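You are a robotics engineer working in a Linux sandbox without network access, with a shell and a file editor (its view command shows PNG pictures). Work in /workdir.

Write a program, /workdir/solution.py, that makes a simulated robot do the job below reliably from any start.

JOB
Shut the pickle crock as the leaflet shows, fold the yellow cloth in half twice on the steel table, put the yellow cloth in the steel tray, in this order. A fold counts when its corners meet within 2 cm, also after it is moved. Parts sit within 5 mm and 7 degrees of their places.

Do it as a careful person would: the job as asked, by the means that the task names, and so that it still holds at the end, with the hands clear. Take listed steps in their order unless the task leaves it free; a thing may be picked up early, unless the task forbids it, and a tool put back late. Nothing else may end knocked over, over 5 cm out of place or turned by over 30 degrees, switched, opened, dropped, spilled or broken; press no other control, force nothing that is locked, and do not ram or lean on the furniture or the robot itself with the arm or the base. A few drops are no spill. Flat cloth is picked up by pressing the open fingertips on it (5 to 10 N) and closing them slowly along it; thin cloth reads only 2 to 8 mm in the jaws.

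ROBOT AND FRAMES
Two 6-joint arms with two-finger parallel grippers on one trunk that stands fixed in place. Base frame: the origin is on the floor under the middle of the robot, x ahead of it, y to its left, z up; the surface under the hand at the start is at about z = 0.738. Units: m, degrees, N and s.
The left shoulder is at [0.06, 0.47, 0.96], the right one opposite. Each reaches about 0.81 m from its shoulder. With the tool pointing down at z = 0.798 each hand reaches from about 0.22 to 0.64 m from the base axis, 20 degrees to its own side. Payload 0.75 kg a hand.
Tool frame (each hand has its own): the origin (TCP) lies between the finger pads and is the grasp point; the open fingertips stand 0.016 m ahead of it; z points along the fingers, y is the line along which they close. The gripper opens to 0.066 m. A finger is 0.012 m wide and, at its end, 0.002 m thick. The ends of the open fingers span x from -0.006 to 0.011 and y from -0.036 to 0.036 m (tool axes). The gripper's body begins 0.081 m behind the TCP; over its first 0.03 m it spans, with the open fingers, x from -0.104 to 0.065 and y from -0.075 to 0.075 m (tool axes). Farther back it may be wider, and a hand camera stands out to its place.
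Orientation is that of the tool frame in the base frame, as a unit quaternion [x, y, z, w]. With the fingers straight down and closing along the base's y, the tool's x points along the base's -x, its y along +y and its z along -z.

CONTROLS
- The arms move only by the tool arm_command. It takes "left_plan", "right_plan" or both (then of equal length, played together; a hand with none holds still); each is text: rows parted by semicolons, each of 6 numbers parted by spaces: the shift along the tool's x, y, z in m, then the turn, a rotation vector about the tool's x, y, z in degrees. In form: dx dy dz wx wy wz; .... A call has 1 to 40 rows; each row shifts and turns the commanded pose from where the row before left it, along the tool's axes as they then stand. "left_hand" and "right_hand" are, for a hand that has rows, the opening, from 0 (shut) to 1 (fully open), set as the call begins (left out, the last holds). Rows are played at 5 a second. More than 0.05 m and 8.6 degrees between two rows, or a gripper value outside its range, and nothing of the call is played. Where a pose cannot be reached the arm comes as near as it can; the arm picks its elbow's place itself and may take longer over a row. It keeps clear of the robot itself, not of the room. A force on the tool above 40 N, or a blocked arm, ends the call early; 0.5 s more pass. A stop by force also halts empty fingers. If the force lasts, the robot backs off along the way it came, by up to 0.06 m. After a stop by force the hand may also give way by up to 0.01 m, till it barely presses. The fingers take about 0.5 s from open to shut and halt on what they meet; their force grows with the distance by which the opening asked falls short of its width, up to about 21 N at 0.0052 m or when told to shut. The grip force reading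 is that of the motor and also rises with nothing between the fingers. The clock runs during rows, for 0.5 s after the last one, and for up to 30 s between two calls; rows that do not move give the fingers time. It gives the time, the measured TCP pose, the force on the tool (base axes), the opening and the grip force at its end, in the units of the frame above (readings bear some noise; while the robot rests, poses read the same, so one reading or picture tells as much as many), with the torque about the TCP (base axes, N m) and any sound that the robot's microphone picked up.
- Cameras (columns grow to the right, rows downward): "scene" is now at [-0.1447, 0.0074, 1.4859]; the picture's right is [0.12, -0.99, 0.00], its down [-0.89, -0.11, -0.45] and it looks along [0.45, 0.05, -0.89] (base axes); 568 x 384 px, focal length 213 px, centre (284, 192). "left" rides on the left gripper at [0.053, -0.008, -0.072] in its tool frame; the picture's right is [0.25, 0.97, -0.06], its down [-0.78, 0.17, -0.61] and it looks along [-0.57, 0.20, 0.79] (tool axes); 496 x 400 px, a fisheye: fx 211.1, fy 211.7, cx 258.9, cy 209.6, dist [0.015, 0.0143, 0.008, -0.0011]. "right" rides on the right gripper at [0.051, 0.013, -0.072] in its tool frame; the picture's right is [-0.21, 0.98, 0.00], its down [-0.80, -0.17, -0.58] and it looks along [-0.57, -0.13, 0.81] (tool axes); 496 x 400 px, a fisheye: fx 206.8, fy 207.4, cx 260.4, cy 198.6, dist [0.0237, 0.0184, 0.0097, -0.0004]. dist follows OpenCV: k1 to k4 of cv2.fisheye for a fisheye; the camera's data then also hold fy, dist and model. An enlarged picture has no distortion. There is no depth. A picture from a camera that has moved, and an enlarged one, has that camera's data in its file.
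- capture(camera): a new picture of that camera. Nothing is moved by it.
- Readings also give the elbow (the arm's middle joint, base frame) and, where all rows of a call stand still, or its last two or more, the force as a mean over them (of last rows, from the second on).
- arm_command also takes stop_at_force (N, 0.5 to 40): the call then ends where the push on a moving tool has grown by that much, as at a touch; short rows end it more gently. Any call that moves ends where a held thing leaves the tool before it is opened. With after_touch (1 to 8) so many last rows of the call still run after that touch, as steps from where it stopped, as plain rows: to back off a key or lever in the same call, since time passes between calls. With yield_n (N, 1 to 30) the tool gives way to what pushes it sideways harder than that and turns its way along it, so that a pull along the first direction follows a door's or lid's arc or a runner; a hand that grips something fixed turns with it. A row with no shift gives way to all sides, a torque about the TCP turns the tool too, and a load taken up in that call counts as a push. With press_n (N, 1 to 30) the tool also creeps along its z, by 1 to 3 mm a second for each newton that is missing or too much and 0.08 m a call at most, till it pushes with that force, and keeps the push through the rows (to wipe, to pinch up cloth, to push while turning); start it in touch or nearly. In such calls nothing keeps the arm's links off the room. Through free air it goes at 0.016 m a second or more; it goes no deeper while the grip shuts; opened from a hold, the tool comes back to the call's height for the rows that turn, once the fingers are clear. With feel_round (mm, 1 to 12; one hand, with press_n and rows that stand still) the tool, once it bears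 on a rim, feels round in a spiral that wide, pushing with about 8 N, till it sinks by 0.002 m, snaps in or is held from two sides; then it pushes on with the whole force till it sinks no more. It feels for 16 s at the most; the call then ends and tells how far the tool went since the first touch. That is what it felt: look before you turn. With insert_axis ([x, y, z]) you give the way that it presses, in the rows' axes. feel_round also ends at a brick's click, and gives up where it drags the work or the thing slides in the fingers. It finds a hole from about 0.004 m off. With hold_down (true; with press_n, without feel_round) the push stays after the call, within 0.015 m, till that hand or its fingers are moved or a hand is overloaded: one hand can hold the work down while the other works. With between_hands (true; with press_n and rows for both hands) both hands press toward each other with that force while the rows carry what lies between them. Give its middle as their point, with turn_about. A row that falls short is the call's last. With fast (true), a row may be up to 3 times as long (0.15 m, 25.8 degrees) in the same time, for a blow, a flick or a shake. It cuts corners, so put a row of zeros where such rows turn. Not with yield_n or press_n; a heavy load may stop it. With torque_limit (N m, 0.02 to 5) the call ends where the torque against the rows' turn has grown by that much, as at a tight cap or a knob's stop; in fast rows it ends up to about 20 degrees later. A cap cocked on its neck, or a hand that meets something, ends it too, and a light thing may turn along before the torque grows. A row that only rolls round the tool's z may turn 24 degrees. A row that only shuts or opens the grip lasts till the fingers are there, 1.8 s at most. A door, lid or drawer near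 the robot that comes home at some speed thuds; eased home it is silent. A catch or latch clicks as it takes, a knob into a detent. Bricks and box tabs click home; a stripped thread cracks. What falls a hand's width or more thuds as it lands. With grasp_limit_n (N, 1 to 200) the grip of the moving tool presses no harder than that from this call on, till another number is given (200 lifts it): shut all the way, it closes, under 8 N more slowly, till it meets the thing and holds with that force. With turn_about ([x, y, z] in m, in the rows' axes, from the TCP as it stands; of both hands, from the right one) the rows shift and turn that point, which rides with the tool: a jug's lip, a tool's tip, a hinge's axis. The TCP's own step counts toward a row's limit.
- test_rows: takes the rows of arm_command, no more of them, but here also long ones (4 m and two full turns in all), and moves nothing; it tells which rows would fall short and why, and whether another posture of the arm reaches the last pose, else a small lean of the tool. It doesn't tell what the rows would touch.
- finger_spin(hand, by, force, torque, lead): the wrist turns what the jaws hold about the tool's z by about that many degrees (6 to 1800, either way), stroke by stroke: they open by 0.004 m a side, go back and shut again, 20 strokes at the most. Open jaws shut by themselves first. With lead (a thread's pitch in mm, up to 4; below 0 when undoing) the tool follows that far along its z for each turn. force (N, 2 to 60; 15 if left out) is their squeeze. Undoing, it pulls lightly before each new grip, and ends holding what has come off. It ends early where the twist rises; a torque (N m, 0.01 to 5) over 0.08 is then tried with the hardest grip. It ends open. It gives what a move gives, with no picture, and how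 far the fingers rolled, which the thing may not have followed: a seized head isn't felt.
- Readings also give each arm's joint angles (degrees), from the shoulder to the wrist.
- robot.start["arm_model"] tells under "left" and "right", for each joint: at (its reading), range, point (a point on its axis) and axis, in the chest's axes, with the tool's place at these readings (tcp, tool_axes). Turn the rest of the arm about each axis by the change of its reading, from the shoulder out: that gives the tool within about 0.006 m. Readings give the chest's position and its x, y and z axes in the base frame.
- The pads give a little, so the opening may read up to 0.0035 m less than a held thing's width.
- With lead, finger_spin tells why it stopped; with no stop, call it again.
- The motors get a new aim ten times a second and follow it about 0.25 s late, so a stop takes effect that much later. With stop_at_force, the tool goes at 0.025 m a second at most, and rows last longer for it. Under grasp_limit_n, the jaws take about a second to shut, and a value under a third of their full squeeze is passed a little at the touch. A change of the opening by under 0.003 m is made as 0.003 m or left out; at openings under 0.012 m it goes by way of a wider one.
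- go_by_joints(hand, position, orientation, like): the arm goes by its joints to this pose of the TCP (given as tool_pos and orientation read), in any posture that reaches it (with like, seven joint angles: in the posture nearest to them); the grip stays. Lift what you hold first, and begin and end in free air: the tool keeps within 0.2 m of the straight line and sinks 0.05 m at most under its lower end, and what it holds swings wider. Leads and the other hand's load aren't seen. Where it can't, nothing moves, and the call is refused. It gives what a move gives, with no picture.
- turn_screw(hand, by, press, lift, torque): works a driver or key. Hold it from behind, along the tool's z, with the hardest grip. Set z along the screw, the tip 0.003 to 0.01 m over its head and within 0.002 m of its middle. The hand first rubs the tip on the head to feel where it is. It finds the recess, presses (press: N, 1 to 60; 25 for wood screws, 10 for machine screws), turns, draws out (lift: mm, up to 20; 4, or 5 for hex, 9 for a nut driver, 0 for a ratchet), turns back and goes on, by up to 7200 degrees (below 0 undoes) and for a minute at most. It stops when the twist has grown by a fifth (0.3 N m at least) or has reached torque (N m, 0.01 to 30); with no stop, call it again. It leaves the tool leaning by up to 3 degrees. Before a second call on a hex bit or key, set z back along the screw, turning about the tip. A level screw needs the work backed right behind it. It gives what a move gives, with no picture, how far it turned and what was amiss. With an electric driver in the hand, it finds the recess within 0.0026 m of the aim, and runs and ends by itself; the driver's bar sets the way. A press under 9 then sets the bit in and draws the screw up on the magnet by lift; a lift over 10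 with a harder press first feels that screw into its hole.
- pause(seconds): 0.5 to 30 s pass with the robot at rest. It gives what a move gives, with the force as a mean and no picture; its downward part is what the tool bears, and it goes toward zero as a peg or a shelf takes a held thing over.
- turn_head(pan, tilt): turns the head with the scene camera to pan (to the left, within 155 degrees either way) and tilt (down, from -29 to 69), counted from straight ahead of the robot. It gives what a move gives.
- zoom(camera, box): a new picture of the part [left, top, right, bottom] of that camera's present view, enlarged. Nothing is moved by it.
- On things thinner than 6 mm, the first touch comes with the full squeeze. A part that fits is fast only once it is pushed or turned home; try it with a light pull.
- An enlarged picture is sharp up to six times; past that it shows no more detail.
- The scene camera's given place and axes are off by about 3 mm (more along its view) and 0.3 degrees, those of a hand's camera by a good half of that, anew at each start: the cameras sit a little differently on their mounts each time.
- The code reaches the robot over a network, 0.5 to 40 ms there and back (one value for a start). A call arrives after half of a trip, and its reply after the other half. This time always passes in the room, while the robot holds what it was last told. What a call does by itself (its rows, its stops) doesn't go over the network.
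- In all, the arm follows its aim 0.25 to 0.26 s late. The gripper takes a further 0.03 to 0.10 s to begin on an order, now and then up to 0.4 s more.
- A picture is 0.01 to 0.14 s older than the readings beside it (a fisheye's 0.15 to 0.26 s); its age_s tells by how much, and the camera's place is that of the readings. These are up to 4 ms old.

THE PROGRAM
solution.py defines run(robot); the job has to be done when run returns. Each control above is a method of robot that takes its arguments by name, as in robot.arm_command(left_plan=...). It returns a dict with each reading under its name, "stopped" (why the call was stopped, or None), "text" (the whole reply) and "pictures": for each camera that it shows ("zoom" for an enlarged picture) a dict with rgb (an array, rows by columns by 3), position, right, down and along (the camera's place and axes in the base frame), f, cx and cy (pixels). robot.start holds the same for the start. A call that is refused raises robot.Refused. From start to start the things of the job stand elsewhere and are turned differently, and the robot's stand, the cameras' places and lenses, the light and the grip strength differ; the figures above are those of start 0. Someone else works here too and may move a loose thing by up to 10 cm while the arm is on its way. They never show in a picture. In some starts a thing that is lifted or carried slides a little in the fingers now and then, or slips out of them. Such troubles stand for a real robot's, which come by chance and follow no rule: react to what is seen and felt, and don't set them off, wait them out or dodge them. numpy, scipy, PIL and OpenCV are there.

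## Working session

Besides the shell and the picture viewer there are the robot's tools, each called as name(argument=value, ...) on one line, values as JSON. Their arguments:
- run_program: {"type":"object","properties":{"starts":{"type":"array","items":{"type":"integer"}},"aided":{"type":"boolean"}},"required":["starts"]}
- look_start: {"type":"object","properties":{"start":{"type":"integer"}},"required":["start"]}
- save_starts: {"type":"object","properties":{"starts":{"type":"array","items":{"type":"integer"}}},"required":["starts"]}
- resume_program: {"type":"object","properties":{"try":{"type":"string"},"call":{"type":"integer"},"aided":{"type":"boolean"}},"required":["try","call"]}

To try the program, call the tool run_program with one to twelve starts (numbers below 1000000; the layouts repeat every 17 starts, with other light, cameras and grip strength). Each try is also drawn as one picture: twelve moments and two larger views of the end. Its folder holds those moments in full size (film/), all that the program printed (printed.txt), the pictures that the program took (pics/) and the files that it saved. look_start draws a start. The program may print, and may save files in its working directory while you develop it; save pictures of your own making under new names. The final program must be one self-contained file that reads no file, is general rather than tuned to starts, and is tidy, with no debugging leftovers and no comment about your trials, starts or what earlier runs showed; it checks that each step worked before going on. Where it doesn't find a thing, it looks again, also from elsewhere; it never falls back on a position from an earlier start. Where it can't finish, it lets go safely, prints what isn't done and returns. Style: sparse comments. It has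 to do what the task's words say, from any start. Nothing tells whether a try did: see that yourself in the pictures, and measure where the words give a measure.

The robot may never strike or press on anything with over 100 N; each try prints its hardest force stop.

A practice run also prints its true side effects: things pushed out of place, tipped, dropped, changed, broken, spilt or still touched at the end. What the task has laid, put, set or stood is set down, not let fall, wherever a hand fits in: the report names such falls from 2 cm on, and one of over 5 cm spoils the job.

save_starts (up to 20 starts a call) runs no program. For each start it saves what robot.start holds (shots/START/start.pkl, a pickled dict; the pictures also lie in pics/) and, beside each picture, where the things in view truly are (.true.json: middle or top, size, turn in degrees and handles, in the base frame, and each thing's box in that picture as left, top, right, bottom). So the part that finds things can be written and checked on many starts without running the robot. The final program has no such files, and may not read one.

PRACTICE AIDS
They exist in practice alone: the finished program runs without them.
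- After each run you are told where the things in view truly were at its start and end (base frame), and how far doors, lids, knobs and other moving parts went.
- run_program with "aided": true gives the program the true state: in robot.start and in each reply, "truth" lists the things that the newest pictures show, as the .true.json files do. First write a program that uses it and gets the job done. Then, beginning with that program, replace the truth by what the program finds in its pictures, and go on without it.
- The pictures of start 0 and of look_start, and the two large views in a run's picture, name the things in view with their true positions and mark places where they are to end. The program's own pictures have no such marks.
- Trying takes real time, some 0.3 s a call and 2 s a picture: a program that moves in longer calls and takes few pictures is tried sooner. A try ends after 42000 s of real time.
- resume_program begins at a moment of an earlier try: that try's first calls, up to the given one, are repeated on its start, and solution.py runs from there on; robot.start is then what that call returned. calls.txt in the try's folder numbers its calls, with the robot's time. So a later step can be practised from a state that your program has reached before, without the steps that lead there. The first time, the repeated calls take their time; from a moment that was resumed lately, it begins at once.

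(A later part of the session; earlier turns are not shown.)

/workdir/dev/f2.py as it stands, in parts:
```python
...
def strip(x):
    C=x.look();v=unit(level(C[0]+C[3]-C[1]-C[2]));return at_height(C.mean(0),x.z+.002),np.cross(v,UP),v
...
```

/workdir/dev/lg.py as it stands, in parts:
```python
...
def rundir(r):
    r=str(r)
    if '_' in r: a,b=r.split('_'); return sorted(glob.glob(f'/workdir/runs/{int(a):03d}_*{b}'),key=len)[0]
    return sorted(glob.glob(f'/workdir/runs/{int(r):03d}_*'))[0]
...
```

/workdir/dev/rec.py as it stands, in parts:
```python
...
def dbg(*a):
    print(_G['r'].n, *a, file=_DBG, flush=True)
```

```bash
cd /workdir/dev; cat lg.py; for s in 15 16 17 21 23 26; do echo == $s; grep -E "FOLD2|slid|grasp \[[0-9]{3}|lag|TRAY|press" $(python -c "from lg import rundir;print(rundir('096_start$s'))")/dbg.txt | tail -7; done; cat m_motion.py | sed -n 95,255p
```

```text
import pickle,glob,json,numpy as np
from PIL import Image
def rundir(r):
    r=str(r)
    if '_' in r: a,b=r.split('_'); return sorted(glob.glob(f'/workdir/runs/{int(a):03d}_*{b}'),key=len)[0]
    return sorted(glob.glob(f'/workdir/runs/{int(r):03d}_*'))[0]
def load(r):
    L={};f=open(rundir(r)+'/log.pkl','rb')
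    files=sorted(glob.glob(rundir(r)+'/pics/*.png'),key=lambda p:int(p.split('/')[-1].split('_')[0]))
    files=[p for p in files if not p.split('/')[-1].startswith('000')]
    while 1:
        try: n,name,kw,q=pickle.load(f)
        except EOFError: return L
        if n>0 and name!='note':
            for c,p in q['pictures'].items():
                p['file']=files.pop(0) if files else None
        L[n]=(name,kw,q)
def pic(L,n):
    p=dict(next(iter(L[n][2]['pictures'].values())))
    p['rgb']=np.array(Image.open(p['file']).convert('RGB'));return p
== 15
291 FOLD2 [ 1 -6] [-9 -3] [5 1] [ 3 11  7  1] 0.26 max 15 15
307 press 8 z-0 r1
315 slid [ 2 -5] [-8 -4] [4 2] [ 3 11  7  1] 0.26 max 13 14 [-9  8] 1
337 press 17 z-2 r-1
353 grasp [481 -28   3] [ 2 -5  1] [-10   0   7] [ 3  2 11]
355 lag [-5  2 -9]
363 TRAY [ 0 -2] [-9  0] [2 0] [ 7 16 11  5] 0.23 max 11 12 [11 -5] 0
== 16
325 FOLD2 [ 3 -5] [-4 -1] [4 2] [ 2 10 13  0] 0.26 max 9 15
343 press 9 z-2 r1
351 slid [ 3 -4] [-4 -1] [4 3] [ 2 10 13  0] 0.26 max 9 15 [-1  3] 0
363 press 8 z-3 r-1
379 grasp [581 -53   2] [ 3 -4  0] [-10  -1  11] [ 2  3 12]
381 lag [-3  2 -6]
389 TRAY [ 2 -1] [-4 -9] [ 3 -1] [ 6 15 19  4] 0.25 max 11 18 [ 5 -9] 0
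== 17
335 FOLD2 [ 1 -4] [5 0] [12  3] [ 2  8 14  1] 0.26 max 13 15
356 press 13 z-2 r1
381 press 14 z-3 r1
389 slid [ 1 -4] [ 5 -1] [12  3] [ 2  8 14  1] 0.27 max 13 15 [3 3] 1
402 press 9 z-5 r-2
420 lag [ -3   3 -13]
428 TRAY [ 1 -2] [ 4 -9] [13 -3] [ 6 13 19  5] 0.25 max 13 16 [-14  -3] 0
== 21
340 FOLD2 [ 3 -6] [-3  5] [7 2] [3 6 6 1] 0.26 max 13 13
358 press 9 z-1 r1
366 slid [ 2 -7] [-2  4] [ 8 -1] [3 6 6 1] 0.26 max 12 13 [-9 10] 2
383 press 13 z-3 r-2
399 grasp [675 -89   3] [ 2 -7  1] [-1  4  6] [ 8 -1  5]
401 lag [-3  4 -6]
409 TRAY [ 4 28] [0 4] [ 8 -3] [ 7  8 10  5] 0.25 max 31 31 [-6  3] 0
== 23
294 press 15 z2 r-1 z2 r-1
365 FOLD2 [  3 -12] [-1  3] [-5 13] [ 1  8 14  1] 0.26 max 26 27
378 press 5 z-1 r1
386 slid [-32  13] [-3  0] [-3 11] [45 53 55 12] 0.24 max 35 53 [-1 12] 0
401 press 11 z-4 r-2
419 lag [-2  3 -7]
427 TRAY [-11   7] [-5  2] [-3 12] [ 7 17 19  5] 0.25 max 13 16 [-10 -15] 0
== 26
280 press 6 z3 r-1 z0 r0
352 FOLD2 [ 5 -9] [ 15 -10] [19  4] [1 1 8 1] 0.27 max 19 19
363 press 3 z-1 r1
371 slid [  2 -10] [ 11 -14] [19 -1] [1 1 8 1] 0.27 max 19 19 [-1 11] 0
380 press 5 z-3 r-1
398 lag [-1  5 -3]
406 TRAY [-1 -2] [ 10 -14] [20 -4] [ 7  5 11  5] 0.24 max 21 21 [ 0 -8] 0
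    return (abs((points - centre) @ Rot.from_euler("z", yaw).as_matrix()) - np.divide(size, 2))[..., :2].max(-1)


# ---------------------------------------------------------------- motion

class Arm:
    """One arm. `pos` and `rot` are its calibrated pose; `reading` and `aim` are in the motors' terms."""

    def __init__(self, name, start):
        self.name = name
        self.side = 1 if name == "left" else -1
        self.shoulder = np.add(start["chest position"], start["arm_model"][name]["point"][1])
        self.errors = self.calibration = np.zeros(17)
        self.lead = np.zeros(3)
        self.read(start)
        self.aim = self.reading

    def read(self, reply):
        self.reading = np.array(reply[self.name + "_tool_pos"], float), Rot.from_quat(reply[self.name + "_orientation"])
        self.pos, self.rot = self.corrected(*self.reading)
        self.force = np.array(reply.get(self.name + "_mean force", reply[self.name + "_wrist_force"]))
        self.push, self.torque = self.force[2], np.array(reply[self.name + "_ft_torque"])
        self.width = reply[self.name + "_gripper_width"]

    def links(self, pos, rot):
        wrist = pos - HAND_LENGTH * rot.apply(UP)
        out = wrist - self.shoulder
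        span = min(length(out), UPPER_ARM + FOREARM - 1e-6)
        slope = np.arccos(unit(out)[2]) - np.arccos((UPPER_ARM ** 2 + span ** 2 - FOREARM ** 2) / (2 * UPPER_ARM * span))
        return self.shoulder + UPPER_ARM * (np.sin(slope) * unit(level(out)) + np.cos(slope) * UP), wrist

    def error_basis(self, pos, rot):
        """How joint offsets, sag, and shifts of tool and base move the tool: one twist a column."""
        elbow, wrist = self.links(pos, rot)
        axes = rot.as_matrix().T
        across, fore = unit(np.cross(UP, wrist - self.shoulder)), unit(wrist - elbow)
        hinges = [(UP, self.shoulder), (across, self.shoulder), (across, elbow), (fore, wrist),
                  (unit(np.cross(fore, axes[2])), wrist), *((axis, pos) for axis in axes)]
        turns = [np.r_[np.cross(axis, pos - point), axis] for axis, point in hinges]
        ahead = np.cross(across, UP)
        sags = [turns[1] * (unit(elbow - self.shoulder) @ ahead - 0.5), turns[2] * (fore @ ahead - 1),
                turns[4] * (axes[2] @ ahead)]
        return np.transpose(turns + sags + [np.r_[axis, 0, 0, 0] for axis in (*axes, *np.eye(3))])

    def likely_errors(self):
        """Maps unit normals to the arm's own errors, which mostly cancel at the fingertips."""
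        spread = np.r_[0.025, 0.015, 0.02, 0.04, 0.035, 0.003, 0.003, 0.05, [0.005] * 3, [0.0015] * 3]
        shift = self.error_basis(np.array([0.42, 0.22 * self.side, 0.88]), attitude(-0.3 * self.side))[:3, :14] / 0.002
        return np.linalg.cholesky(np.linalg.inv(np.diag(spread ** -2) + shift.T @ shift))

    def trim(self, shift=(0, 0, 0)):
        """Adds a shift that holds for the work at hand to the calibration."""
        self.errors = self.calibration + np.r_[np.zeros(14), shift]
        self.pos, self.rot = self.corrected(*self.reading)

    def corrected(self, pos, rot):
        twist = self.error_basis(pos, rot) @ self.errors
        return pos + twist[:3], Rot.from_rotvec(twist[3:]) * rot

    def uncorrected(self, pos, rot):
        raw = pos, rot
        for _ in range(3):
            twist = self.error_basis(*raw) @ self.errors
            raw = pos - twist[:3], Rot.from_rotvec(-twist[3:]) * rot
        return raw

    def reaches(self, pos, rot, spare=0.012):
        pos, rot = self.uncorrected(pos, rot)
        pos = pos + spare * unit(level(pos - self.shoulder))
        elbow, wrist = self.links(pos, rot)
        return (length(wrist - self.shoulder) < UPPER_ARM + FOREARM and elbow[2] > self.shoulder[2] + 0.05
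                and length(level(wrist - self.shoulder)) > 0.22 and -0.53 < unit(wrist - elbow) @ rot.apply(UP) < 0.95)

    def within_reach(self, pos, rot):
        nearer = (pos - back * direction(self.bearing(pos)) for back in np.arange(0, 0.3, 0.004))
        return next((p for p in nearer if self.reaches(p, rot)), pos)

    def bearing(self, pos):
        return heading(pos - self.shoulder)


class Body:
    """Moves the arms through poses given in the base frame."""

    RUN_UP = ((-0.008, 0.025), (-0.008, 0.025), (-0.003, 0.025), (0.0015, 0.02), (0.0015, 0.012), (0, 0.005), (0, 0))

    def __init__(self, robot):
        self.robot = robot
        self.arms = self.left, self.right = [Arm(name, robot.start) for name in HANDS]

    def send(self, rows, still=False, **options):
        """Plays up to 40 commanded poses an arm."""
        for arm, poses in rows.items():
            steps = []
            for pos, rot in poses:
                back = arm.aim[1].inv()
                steps.append([*back.apply(pos - arm.aim[0]), *(back * rot).as_rotvec(degrees=True)])
                arm.aim = pos, rot
            options[arm.name + "_plan"] = ";".join(" ".join(f"{v:.6f}" for v in step) for step in steps)
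        reply = self.robot.arm_command(**options)
        for arm in self.arms:
            arm.read(reply)
        short = [arm for arm in rows if f"{arm.name} hand out of reach" in reply["text"]]
        failed = reply["stopped"] or short and not still
        for arm in rows if failed else short:
            arm.aim, arm.lead = arm.reading, np.zeros(3)
        if failed and not still:
            raise Setback(reply["stopped"] or "a pose is out of reach")

    def play(self, paths, speed=0.18, rest=0, opening=None, **options):
        """Takes each arm's aim through its list of poses; the lists are equally long and run in step."""
        step = speed / 5
        turn = min(0.14, 5 * step)
        rows = {arm: [arm.aim] for arm in paths}
        for goals in zip(*paths.values()):
            legs = []
            for arm, (pos, rot) in zip(paths, goals):
                here, held = rows[arm][-1]
                legs.append((arm, here, held, pos - here, (held.inv() * rot).as_rotvec()))
            count = int(np.ceil(max(max(length(d) / step, length(w) / turn, 1) for *_, d, w in legs)))
            for arm, here, held, d, w in legs:
                rows[arm] += [(here + d * k, held * Rot.from_rotvec(w * k)) for k in np.arange(1, count + 1) / count]
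        rows = {arm: poses[1:] + poses[-1:] * rest for arm, poses in rows.items()}
        if opening is not None:
            options.update({arm.name + "_hand": opening / FULL_OPENING for arm in paths})
        for first in range(0, max(map(len, rows.values())), 40):
            self.send({arm: poses[first:first + 40] for arm, poses in rows.items()}, **options)

    def move(self, paths, speed=0.18, rest=0, **options):
        self.play({arm: [(pos + arm.lead, rot) for pos, rot in (arm.uncorrected(*pose) for pose in poses)]
                   for arm, poses in paths.items()}, speed, rest, **options)

    def drag(self, paths):
        """Moves on with the present lead over the true pose, and so with the present push."""
        self.play({arm: [(pos + arm.aim[0] - arm.reading[0], arm.aim[1] * arm.reading[1].inv() * rot)
                         for pos, rot in (arm.uncorrected(*pose) for pose in poses)] for arm, poses in paths.items()}, 0.05, 2)

    def shift(self, offsets, speed=0.05, rest=0):
        self.play({arm: [(arm.aim[0] + offset, arm.aim[1])] for arm, offset in offsets.items()}, speed, rest)

    def grip(self, arms, opening, rows=3):
        self.play({arm: [arm.aim] for arm in arms}, rest=rows - 1, opening=opening, still=True)

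    def stroke(self, arms, openings, shifts, rest=0):
        """Works the jaws step by step under the present push, while the hands shift along."""
        aims = {arm: arm.aim for arm in arms}
        for opening, shift in zip(openings, shifts):
            self.play({arm: [(pos + shift, rot)] for arm, (pos, rot) in aims.items()}, rest=rest, opening=opening, still=True)

    def settle(self, goals, within=0.0015, tries=5):
        """Comes down onto the goals by the same short run-up until the joints' friction is made up for."""
        for _ in range(tries):
            aside = {arm: direction(arm.bearing(pos) + np.pi / 2) for arm, (pos, _) in goals.items()}
            self.move({arm: [(pos + y * aside[arm] + z * UP, rot) for y, z in self.RUN_UP]
                       for arm, (pos, rot) in goals.items()}, speed=0.12, rest=2)
            misses = {arm: pos - arm.pos for arm, (pos, _) in goals.items()}
            goals = {arm: goal for arm, goal in goals.items() if length(misses[arm] * [1, 1, 0.2]) > within}
            if not goals:
                return
            for arm in goals:
                arm.lead = np.clip(arm.lead + 0.8 * misses[arm], -0.015, 0.015)
```

```bash
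cd /workdir/dev; cat tg.sh; cat show.py; d=$(python -c "from lg import rundir;print(rundir('096_start23'))"); sed -n '375,430p' $d/calls.txt | cut -c1-110 | grep -v arm_command;  d=$(python -c "from lg import rundir;print(rundir('096_start21'))"); sed -n '360,430p' $d/calls.txt | cut -c1-110 | grep -v arm_command
```

```text
# tg.sh 'tags regex' cols scale RUN starts...   (N = last n pictures of each, H = first h)
t=$1;c=$2;sc=$3;r=$4;shift 4;A=""
for s in $@; do A="$A ${r}_start$s:$(grep -E " ($t)" ../runs/${r}_start$s/dbg.txt | cut -d' ' -f1|head -${H:-99}|tail -${N:-$c}|paste -sd,)"; done
python show.py $c $sc $A
import sys
from lg import *; from mont import mont
# show.py cols scale run:n,n,n run:n..  (n may be a-b)
F=[]
for a in sys.argv[3:]:
    r,ns=a.split(':');L=load(r)
    for n in ns.split(','):
        lo,hi=(n.split('-')*2)[:2]
        F+=[next(iter(L[k][2]['pictures'].values()))['file'] for k in range(int(lo),int(hi)+1) if k in L and L[k][2]['pictures']]
mont(F,'/workdir/v/a.png',int(sys.argv[1]),float(sys.argv[2]))
383 590.4 s zoom
384 590.5 s zoom
385 590.5 s zoom
386 591.6 s zoom
389 597.6 s zoom
417 640.2 s zoom
418 640.2 s zoom
424 653.1 s zoom
425 653.1 s zoom
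426 653.2 s zoom
427 654.3 s zoom
363 559.2 s zoom
364 559.2 s zoom
365 559.3 s zoom
366 560.4 s zoom
369 566.6 s zoom
399 605.1 s zoom
400 605.1 s zoom
406 618.0 s zoom
407 618.0 s zoom
408 618.1 s zoom
409 619.1 s zoom
```

```bash
cd /workdir/dev; python show.py 4 0.6 096_start23:365,386,417,427 096_start21:366,369,399,409
```

```text
(no output)
```

View /workdir/v/a.png

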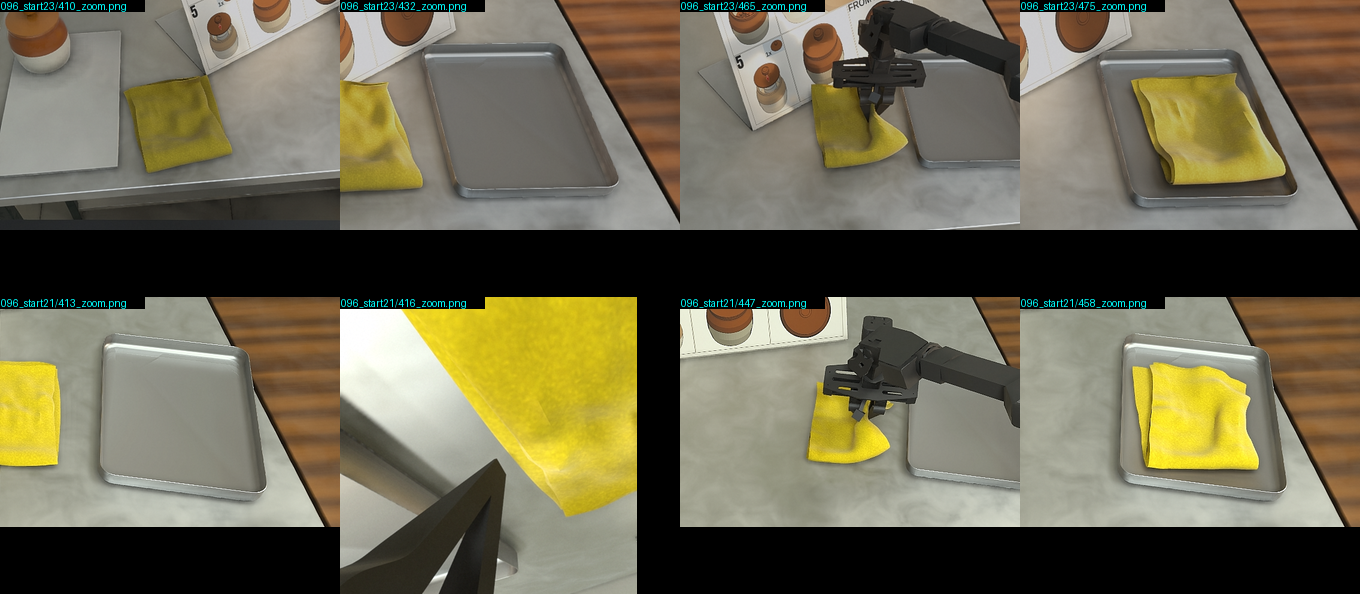

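View /workdir/runs/096_start23/film.png

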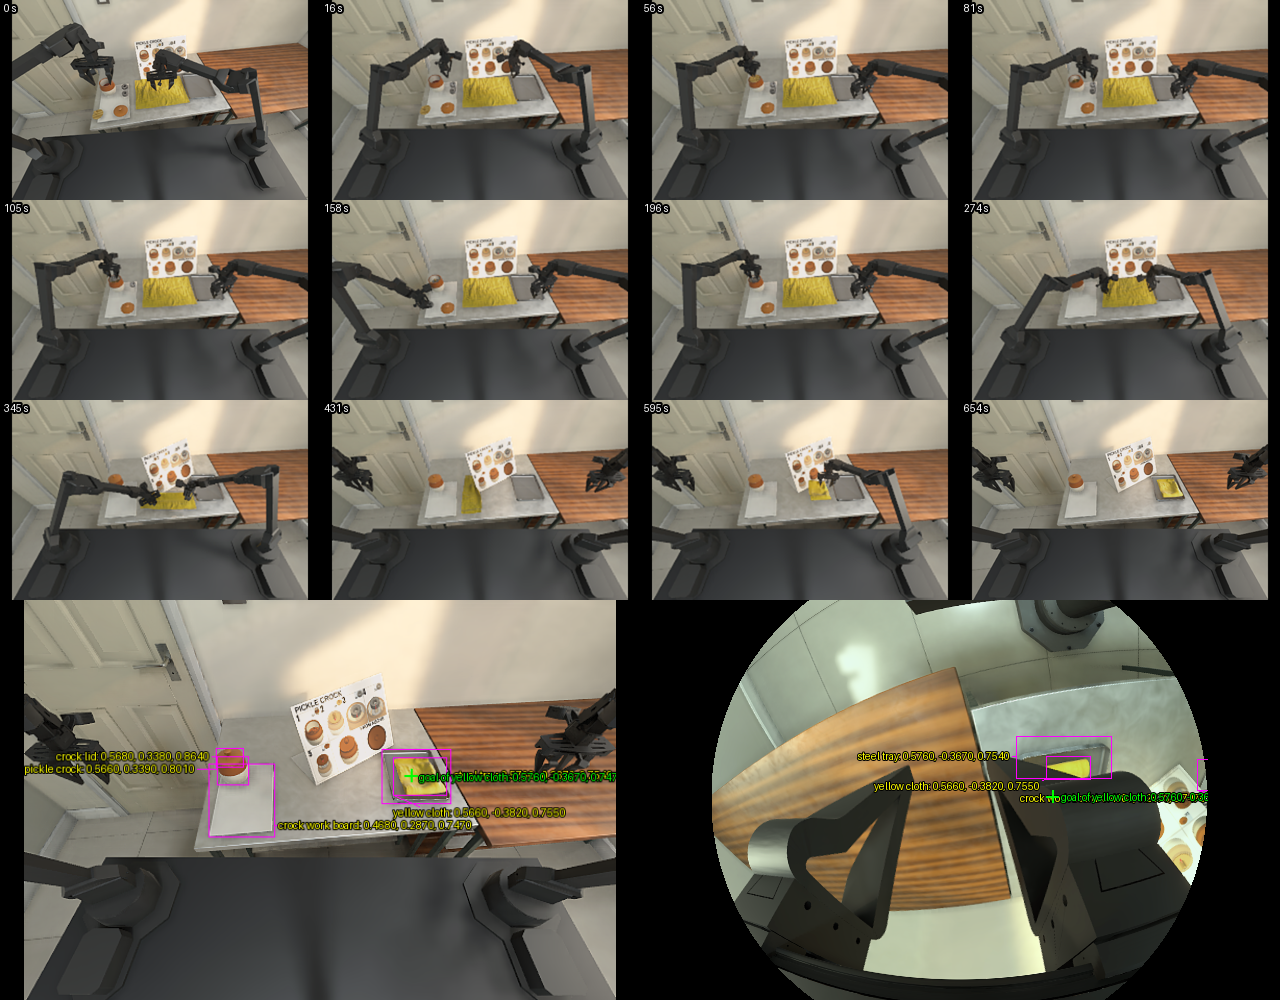

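```bash
cd /workdir/dev; cat > a80.py <<'EOF'
import glob,re,numpy as np,sys
for d in sorted(glob.glob('/workdir/runs/*_start*')):
    r=int(d.split('/')[-1][:3])
    if r<int(sys.argv[1]): continue
    try: L=[re.sub(r'\[ +','[',l).split(None,2) for l in open(d+'/dbg.txt')]
    except: continue
    L=[l for l in L if len(l)==3]
    tags=[l[1] for l in L]
    if 'TRAY' not in tags or 'FOLD2' not in tags: continue
    i=tags.index('FOLD2');g=lambda l:[np.array(v.split(),float) for v in re.findall(r'\[(.*?)\]',l[2])]
    a=g(L[i]);b=g(L[tags.index('TRAY')])
    p=[l for l in L[i:] if l[1]=='pinch'];lag=[l for l in L[i:] if l[1]=='lag'];pr=[l for l in L[i:] if l[1]=='press']
    print(d.split('/')[-1].replace('start',''),'C3',(b[0]-a[0]).astype(int),'C1',(b[2]-a[2]).astype(int),'C2-1',(b[1]-a[1]-b[2]+a[2]).astype(int),p[-1][2].strip(),g(lag[-1])[0].astype(int) if lag else '',b[-1].astype(int))
EOF
python a80.py 89
```

```text
089_10 C3 [0 3] C1 [ 0 -6] C2-1 [ 3 -8] [6.8] [10] [-1  5 -5] [-2  7]
089_11 C3 [-3  4] C1 [-1 -4] C2-1 [-2 -2] [7.2] [13] [ 0  3 -2] [-5  3]
089_12 C3 [-3  2] C1 [-2 -2] C2-1 [3 5] [3.5] [6] [-1  4 -4] [-16  -7]
089_13 C3 [-1  0] C1 [ 3 -6] C2-1 [1 7] [4.6] [13] [ 0  4 -1] [-2 -6]
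089_14 C3 [-2  3] C1 [ 1 -5] C2-1 [-7 -7] [7.3] [9] [2 4 3] [14 -9]
089_3 C3 [0 3] C1 [ -1 -15] C2-1 [ 1 -1] [4.2] [8] [-3  5 -7] [ 9 -1]
089_4 C3 [-5 12] C1 [ 0 -8] C2-1 [  7 -10] [5.] [6] [-3  4 -8] [-11  -5]
089_5 C3 [-1  1] C1 [ 0 -1] C2-1 [  4 -11] [4.2] [9] [2 5 2] [ 9 -9]
089_6 C3 [-1  5] C1 [ 2 -7] C2-1 [0 0] [4.1] [11] [-1  5 -5] [16 -5]
089_7 C3 [-1  3] C1 [-3  0] C2-1 [ 2 -5] [4.8] [14] [-3  4  2] [12 -4]
089_8 C3 [-1  1] C1 [-1 -2] C2-1 [ 0 -6] [6.2] [13] [-1  4 -5] [  8 -10]
089_9 C3 [0 1] C1 [ 2 -6] C2-1 [-4 -2] [4.6] [14] [2 4 4] [ -7 -14]
093_18 C3 [1 3] C1 [ 2 -9] C2-1 [2 5] [8.2] [9] [ 0  4 -6] [  2 -11]
093_19 C3 [-8  7] C1 [-2  8] C2-1 [1 7] [3.8] [19] [3 5 3] [12 -4]
093_2 C3 [-9 17] C1 [ 2 -8] C2-1 [2 5] [5.6] [14] [1 4 2] [-4 -4]
093_35 C3 [-4 11] C1 [ 1 -3] C2-1 [ 4 -7] [7.5] [12] [3 4 3] [9 4]
093_36 C3 [ 1 11] C1 [-3  0] C2-1 [0 4] [3.6] [14] [-1  5 -2] [ 8 -2]
093_52 C3 [0 1] C1 [ -5 -10] C2-1 [ 1 -2] [3.] [10] [1 4 3] [-1  2]
093_69 C3 [33  3] C1 [-4 -1] C2-1 [-3 -3] [3.9] [9] [2 3 4] [ 10 -16]
093_70 C3 [ 0 15] C1 [ 4 -2] C2-1 [-7  2] [6.] [13] [1 6 5] [ 6 -3]
095_1 C3 [-1  2] C1 [ 0 -3] C2-1 [0 1] [10.9] [13] [3 4 3] [11 -6]
095_19 C3 [-1  1] C1 [-1 -1] C2-1 [ 1 -7] [5.9] [15] [ 1  4 -3] [ 1 -3]
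095_2 C3 [0 5] C1 [0 1] C2-1 [ 3 -7] [7.4] [14] [4 5 3] [13 -4]
095_35 C3 [0 4] C1 [ 0 -1] C2-1 [ 7 -6] [7.8] [10] [2 5 2] [-1  1]
095_36 C3 [-1  0] C1 [-1 -4] C2-1 [ 4 -7] [4.3] [14] [3 5 3] [18 -3]
095_52 C3 [0 5] C1 [ 0 -5] C2-1 [ 1 -5] [7.4] [12] [2 4 3] [10  3]
095_69 C3 [0 0] C1 [-1  2] C2-1 [0 1] [3.6] [13] [-1  4 -4] [ 4 -8]
095_70 C3 [-2  4] C1 [ 1 -4] C2-1 [-2  1] [3.6] [15] [2 5 1] [10 -4]
096_15 C3 [-1  4] C1 [-3 -1] C2-1 [3 4] [4.2] [15] [-5  2 -9] [11 -5]
096_16 C3 [-1  4] C1 [-1 -3] C2-1 [ 1 -5] [6.] [9] [-3  2 -6] [ 5 -9]
096_17 C3 [0 2] C1 [ 1 -6] C2-1 [-2 -3] [6.7] [2] [ -3   3 -13] [-14  -3]
096_20 C3 [-2  2] C1 [-1 -3] C2-1 [ 5 -3] [4.6] [9] [-2  5 -7] [-2 -7]
096_21 C3 [ 1 34] C1 [ 1 -5] C2-1 [2 4] [6.9] [15] [-3  4 -6] [-6  3]
096_22 C3 [-1  2] C1 [ -1 -10] C2-1 [-3  4] [4.9] [11] [2 4 2] [ 4 -9]
096_23 C3 [-14  19] C1 [ 2 -1] C2-1 [-6  0] [3.8] [12] [-2  3 -7] [-10 -15]
096_24 C3 [0 1] C1 [-2  1] C2-1 [ 6 -3] [4.2] [12] [-2  6  2] [-2 -4]
096_25 C3 [-3  2] C1 [ 1 -7] C2-1 [ 0 -4] [4.2] [12] [ -6   4 -13] [-3 -6]
096_26 C3 [-6  7] C1 [ 1 -8] C2-1 [-6  4] [7.4] [14] [-1  5 -3] [ 0 -8]
096_27 C3 [-3  2] C1 [ 0 -3] C2-1 [ 1 -2] [3.6] [12] [-1  4 -4] [-14  -1]
096_28 C3 [-1  4] C1 [ 0 -2] C2-1 [-2  1] [4.6] [12] [ 0  2 -4] [ -4 -10]
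```

```bash
cd /workdir/dev; cat > a81.py <<'EOF'
import glob,re,numpy as np,sys
g=lambda l:[np.array(v.split(),float) for v in re.findall(r'\[(.*?)\]',l[2])]
clean=[]
for d in sorted(glob.glob('/workdir/runs/*_start*')):
    r=int(d.split('/')[-1][:3])
    if r<int(sys.argv[1]) or r in(79,90,91,92): continue
    try: L=[re.sub(r'\[ +','[',l).split(None,2) for l in open(d+'/dbg.txt')]
    except: continue
    L=[l for l in L if len(l)==3]
    tags=[l[1] for l in L]
    if 'FOLD2' not in tags: continue
    i=tags.index('FOLD2')
    P=[g(L[k])[0] for k in range(i) if tags[k]=='pinch' and 'trim' in tags[k-3:k]]
    a=g(L[i]);s=int(d.split('start')[-1]);m=L[i][2].split()[-1]
    if not P: continue
    row=(d.split('/')[-1].replace('start',''),'L%d'%(s%17),*[f'{p[0]}/{p[1]}' for p in P],'C3',a[0].astype(int),'C1',a[2].astype(int),'C2-1',(a[1]-a[2]).astype(int),m)
    if len(P)==1 and P[0][0]<5.6: clean.append((*P[0],*a[2],*(a[1]-a[2]),int(m),s%17,r))
    else: print(*row)
c=np.array(clean);n=~np.isin(c[:,7],(1,2))
print(len(c),n.sum(),c[n].mean(0).round(1),c[n].std(0).round(1),np.sort(c[n,6]),np.sort(c[~n,6]))
print(np.sort(c[:,1]))
EOF
python a81.py 71
```

```text
071_36 L2 10.9/3.4 3.4/3.2 C3 [ 19 -20] C1 [6 8] C2-1 [ -7 -15] 32
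071_40 L6 8.4/10.8 C3 [-1 -3] C1 [-2  6] C2-1 [-6 -2] 17
071_42 L8 12.0/5.0 3.5/4.7 C3 [ 2 -4] C1 [1 5] C2-1 [ -6 -17] 19
071_44 L10 6.1/5.8 C3 [ 5 -8] C1 [-5  1] C2-1 [-19  -7] 29
071_45 L11 7.5/11.7 2.3/2.6 C3 [ 3 -5] C1 [4 0] C2-1 [-18  -7] 20
080_49 L15 8.3/4.6 4.0/3.6 C3 [ 2 -2] C1 [ 8 18] C2-1 [-15  -6] 21
080_60 L9 6.4/9.6 3.7/3.0 C3 [ 3 -6] C1 [10  9] C2-1 [-10  -8] 18
087_19 L2 10.9/4.2 2.4/0.0 2.4/2.4 C3 [ 3 -5] C1 [14 -3] C2-1 [-11  -4] 15
087_2 L2 2.2/3.3 4.4/1.9 C3 [ 1 -4] C1 [10 10] C2-1 [-10 -16] 19
087_35 L1 8.6/3.2 9.0/3.0 4.2/2.6 C3 [2 0] C1 [53  4] C2-1 [-25  11] 53
087_53 L2 2.1/3.2 3.0/3.9 C3 [-38 -33] C1 [7 5] C2-1 [ -9 -19] 59
087_69 L1 8.6/6.2 3.9/2.6 C3 [ 2 -3] C1 [ 21 -21] C2-1 [-11  13] 30
088_54 L3 8.3/5.4 4.0/3.4 C3 [ 2 -2] C1 [9 6] C2-1 [-9 -4] 12
088_74 L6 7.6/10.1 10.1/2.8 2.5/3.1 C3 [ 2 -5] C1 [7 1] C2-1 [-18  13] 25
088_76 L8 6.1/3.4 5.3/3.4 C3 [ 2 -2] C1 [4 3] C2-1 [-6 -9] 11
089_13 L13 10.7/4.1 10.0/3.8 8.3/3.7 C3 [ 2 -2] C1 [0 6] C2-1 [-16  -9] 19
089_14 L14 12.0/6.0 4.5/6.5 C3 [ 2 -3] C1 [-4  4] C2-1 [-5 -2] 13
089_3 L3 5.9/4.6 3.8/3.5 C3 [ 2 -3] C1 [ 0 14] C2-1 [-13  -1] 24
093_19 L2 2.1/3.2 2.4/3.2 C3 [ 3 -8] C1 [0 4] C2-1 [-17 -13] 28
093_36 L2 7.9/4.0 4.5/2.2 C3 [ 1 -1] C1 [ 2 10] C2-1 [-5 -5] 13
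093_52 L1 11.8/2.2 3.0/12.2 C3 [ 1 -4] C1 [-14  32] C2-1 [-8  4] 48
095_1 L1 8.5/4.4 4.0/4.6 C3 [ 2 -4] C1 [8 0] C2-1 [-7  5] 14
095_35 L1 7.8/3.4 4.0/2.6 C3 [-1 -4] C1 [5 7] C2-1 [-6  7] 23
095_69 L1 8.3/4.2 7.3/3.1 5.7/3.4 C3 [ 1 -3] C1 [ 6 -5] C2-1 [-8  9] 16
095_70 L2 9.6/4.8 3.0/3.9 C3 [ 0 -6] C1 [10  6] C2-1 [-3  0] 16
096_21 L4 9.4/4.8 4.4/4.8 C3 [ 3 -6] C1 [7 2] C2-1 [-10   3] 13
096_22 L5 12.2/6.5 11.8/4.2 4.2/3.4 C3 [ 3 -3] C1 [29  3] C2-1 [-31  -4] 32
096_23 L6 8.0/4.2 4.2/3.4 C3 [  3 -12] C1 [-5 13] C2-1 [  4 -10] 27
096_26 L9 9.6/3.1 3.1/3.4 C3 [ 5 -9] C1 [19  4] C2-1 [ -4 -14] 19
52 39 [ 3.8  5.3  6.6  5.2 -8.9 -3.2 17.3  8.4 85.6] [0.7 2.1 5.1 4.8 4.1 5.6 5.  4.2 8.1] [10. 12. 12. 12. 12. 12. 12. 13. 14. 14. 14. 14. 15. 15. 15. 15. 15. 16.
 16. 16. 16. 17. 17. 17. 18. 18. 19. 19. 19. 20. 20. 21. 21. 21. 22. 25.
 25. 29. 35.] [16. 18. 18. 19. 19. 20. 22. 23. 26. 27. 29. 35. 53.]
[ 1.8  2.6  2.6  2.9  3.3  3.5  3.6  3.7  3.9  3.9  4.   4.1  4.1  4.1
  4.2  4.2  4.2  4.3  4.3  4.3  4.4  4.4  4.4  4.4  4.4  4.5  4.6  4.6
  4.6  4.6  4.6  4.6  4.6  4.6  4.7  4.8  4.8  4.8  4.9  4.9  4.9  5.3
  6.2  8.4  9.   9.1  9.2  9.6  9.9  9.9 11.2 11.8]
```

```bash
cd /workdir/dev; cat a40.py | head -30; echo ----; cat a43.py; echo ---; cat env.py; cat rec.py; cat st.py
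```

```text
import sys,re,os
from lg import *
from scipy.spatial.transform import Rotation as Rot
np.set_printoptions(linewidth=200,precision=1,suppress=True)
def C(L,n):
    while not any(t['name']=='yellow cloth' for t in L[n][2].get('truth') or []): n-=1
    return np.array([t for t in L[n][2]['truth'] if t['name']=='yellow cloth'][0]['own_corners'])*1000
if __name__=='__main__':
  R=[]
  for d in sorted(glob.glob('/workdir/runs/0*')):
    run=int(d.split('/')[-1][:3])
    if not int(sys.argv[1])<=run<=int(sys.argv[2]) or not os.path.exists(d+'/dbg.txt'): continue
    s=d.split('start')[-1];D=[l.split() for l in open(d+'/dbg.txt')]
    H=[i for i,l in enumerate(D) if l[1:2]==['hang']]
    if not H: continue
    L=load(f'{run}_start{s}')
    for i in H:
        n=int(D[i][0]);h=C(L,n)
        if h[:,2].max()>880: continue
        k=n
        while not(L[k][0]=='arm_command' and L[k][2]['left_gripper_width']>.04): k-=1
        m=k
        while L[m+1][1].get('left_hand') is not None: m+=1
        j=k
        while L[j][0]=='arm_command': j-=1
        a,b=C(L,j),C(L,m);e=n
        while e+1 in L and not (L[e][0]=='arm_command' and L[e][2]['left_gripper_width']>.02): e+=1
        f=C(L,e)
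        if np.linalg.norm(a[0]-a[3])<280 or a[0,0]>a[3,0]: continue
        for hand,(p,q) in(('left',(0,3)),('right',(1,2))):
----
from a40 import *
for s in sys.argv[2:]:
    r=f'{sys.argv[1]}_start{s}';d=rundir(r);D=[l.split() for l in open(d+'/dbg.txt')]
    L=load(r)
    for i in [i for i,l in enumerate(D) if l[1:2]==['lifted']][:1]:
        k=max(int(l[0]) for l in D[:i] if l[1]=='press');n=int(D[i][0])
        ns=[j for j in range(k,n-1) if L[j][0]=='arm_command']
        for h in('left','right'):
            tip=lambda n:np.array(L[n][2][h+'_tool_pos'])*1000+Rot.from_quat(L[n][2][h+'_orientation']).apply([0,0,16])
            w=np.array([L[j][2][h+'_gripper_width']*1000 for j in ns]);x=np.array([tip(j)[0] for j in ns]);x-=x[0]
            print(s,h[0],'inner',*(x+(w-w[0])/2).round().astype(int),'w',*w[-4:].round(1),'Fz',*[round(L[j][2][h+'_wrist_force'][2]) for j in ns[:-2:2]],end='  ')
            if h=='left': print('C2-C1',*[int((C(L,j)[2]-C(L,j)[1])[0]) for j in ns],end=' || ')
        print()
---
import sys,os,time
from lg import *; from mont import mont; from survey import things
np.set_printoptions(precision=1,suppress=True,linewidth=200)
for _f in os.environ.get('MODS','m_motion m_vision m_scene').split():
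    if os.path.exists(f'/workdir/dev/{_f}.py'): exec(compile(open(f'/workdir/dev/{_f}.py').read(),f'/workdir/dev/{_f}.py','exec'))
S10=[1,2,6,9,10,12,13,14,16,17,21,22]
def show(V,sets,scale=1):
    im=cv2.resize(V.rgb,None,fx=scale,fy=scale)
    for U,col in sets:
        for u in np.reshape(U,(-1,2)):
            if np.all(abs(u)<5000): cv2.circle(im,tuple((((u+.5)*scale-.5)*16).astype(int)),12,col,-1,cv2.LINE_AA,4)
    return im
def gray(a,lo,hi): return np.repeat((np.clip((a-lo)/(hi-lo),0,1)*255).astype(np.uint8)[...,None],3,2)
def dbg(*a): print(*a)
class Replay:
    """answers calls from a log, in order"""
    Refused=KeyError
    def __init__(s,r):
        s.L=load(r);s.n=0;s.start=dict(s.L[0][2]);s.start['pictures']={c:dict(p,rgb=np.array(Image.open(rundir(r)+f'/pics/000_{c}.png').convert('RGB'))) for c,p in s.start['pictures'].items()}
    def __getattr__(s,name):
        def call(**kw):
            s.n+=1;nm,k,q=s.L[s.n];assert nm==name,(s.n,nm,name)
            return dict(q,pictures={c:pic(s.L,s.n) for c in q['pictures']})
        return call

if os.path.exists('/workdir/v/a.png'): os.remove('/workdir/v/a.png')

def calibrated(r):
    """Bench after survey, replayed; B.view(n,dist) gives the corrected hand zoom of call n"""
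    R=Replay(r);B=Bench(R);B.survey();L=R.L
    def view(n,dist=.15):
        a=B.body.left if L[n][1]['camera']=='left' else B.body.right
        a.read(L[max(k for k in range(n) if 'left_tool_pos' in L[k][2])][2])
        V=View(pic(L,n),dist);V.correct(a.reading[0],a.error_basis(*a.reading)@a.errors);return V
    def true(n,name):
        for k in range(n,-1,-1):
            c=[t for t in L[k][2].get('truth') or [] if t['name']==name]
            if c: return c
    B.view,B.L,B.true=view,L,true;B.off=B.board-true(22,'crock work board')[0]['centre']-[0,0,.004]
    return B

def offline(r):
    """Bench and Cloth without a robot; table height from the truth"""
    L=load(r);B=Bench.__new__(Bench);B.body=B.eyes=None;B.L=L
    B.learn_colours(View(pic(L,min(n for n in L if L[n][0]=='zoom'))))
    T={t['name']:t for n in range(8) for t in L[n][2].get('truth') or []}
    B.table=T['crock work board']['centre'][2]-.004
    c=Cloth.__new__(Cloth);c.bench=B;c.folds=0;return B,c

np.set_printoptions(precision=1,suppress=True,linewidth=220)
class _Rec:
    def __init__(s, robot):
        s._r = robot; s.start = robot.start; s.Refused = robot.Refused; s.n = 0; s.T = {}; _G['r'] = s
        s.f = open('log.pkl', 'wb'); s._dump('start', {}, robot.start)
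    def _dump(s, name, kw, r):
        import pickle
        q = dict(r); q['pictures'] = {c: {k: v for k, v in p.items() if k != 'rgb'} for c, p in r.get('pictures', {}).items()}
        pickle.dump((s.n, name, kw, q), s.f); s.f.flush(); s.last = r
        for t in r.get('truth') or []: s.T[t['name']] = t
    def __getattr__(s, name):
        def call(**kw):
            r = getattr(s._r, name)(**kw)
            s.n += 1; s._dump(name, kw, r)
            if r.get('stopped') or 'out of reach' in r.get('text', ''): dbg('STOP', r.get('stopped') or [l for l in r['text'].split('\n') if 'reach' in l])
            return r
        return call
_G = {}
_DBG = open('dbg.txt', 'w')
def dbg(*a):
    print(_G['r'].n, *a, file=_DBG, flush=True)
# st.py RUN start:call ...  -> states.py (bench state + commanded poses) for resumed runs
import sys,base64,os
from lg import *
G={'dbg':lambda *a:0}
exec(''.join(open(f'm_{m}.py').read() for m in 'motion vision scene'.split()),G)
from scipy.spatial.transform import Rotation as Rot
class Replay:
    def __init__(s,L,d):
        s.L=L;s.n=0;s.start=L[0][2]
        for c,p in s.start['pictures'].items(): p['rgb']=np.array(Image.open(f'/workdir/shots/{d}/pics/000_{c}.png').convert('RGB'))
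    def __getattr__(s,name):
        def call(**kw):
            s.n+=1;assert s.L[s.n][0]==name,(s.n,name);q=s.L[s.n][2]
            for p in q['pictures'].values(): p['rgb']=np.array(Image.open(p['file']).convert('RGB'))
            return q
        return call
S={}
for a in sys.argv[2:]:
    st,ns=a.split(':');r=f'{sys.argv[1]}_start{st}';L=load(r);cf=f'/tmp/st_{r}.pkl'
    if not os.path.exists(cf):
        B=G['Bench'](Replay(L,st));B.survey()
        pickle.dump(({k:v for k,v in vars(B).items() if k not in('body','eyes','head_poses')},[a.calibration for a in B.body.arms]),open(cf,'wb'))
    ns=list(map(int,ns.split(',')));rd=lambda q,h:(np.array(q[h+'_tool_pos']),Rot.from_quat(q[h+'_orientation']))
    aim={h:rd(L[0][2],h) for h in('left','right')}
    for n in range(1,max(ns)+1):
        name,kw,q=L[n]
        for h in aim:
            if h+'_plan' in kw and name=='arm_command':
                for row in kw[h+'_plan'].split(';'):
                    v=np.array(row.split(),float);p,R=aim[h];aim[h]=p+R.apply(v[:3]),R*Rot.from_rotvec(v[3:],degrees=True)
                if q['stopped'] or f'{h} hand out of reach' in q['text']: aim[h]=rd(q,h)
        if n in ns:
            assert name=='arm_command',(a,n,name,[k for k in range(n-6,n+6) if L[k][0]=='arm_command'])
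            S[q['clock']]=(int(st),pickle.load(open(cf,'rb')),[(p,R.as_quat()) for p,R in aim.values()],L[0][2]['arm_model'],L[0][2]['truth'])
open('states.py','w').write('_STATES=%r\n'%base64.b64encode(pickle.dumps(S)))
```

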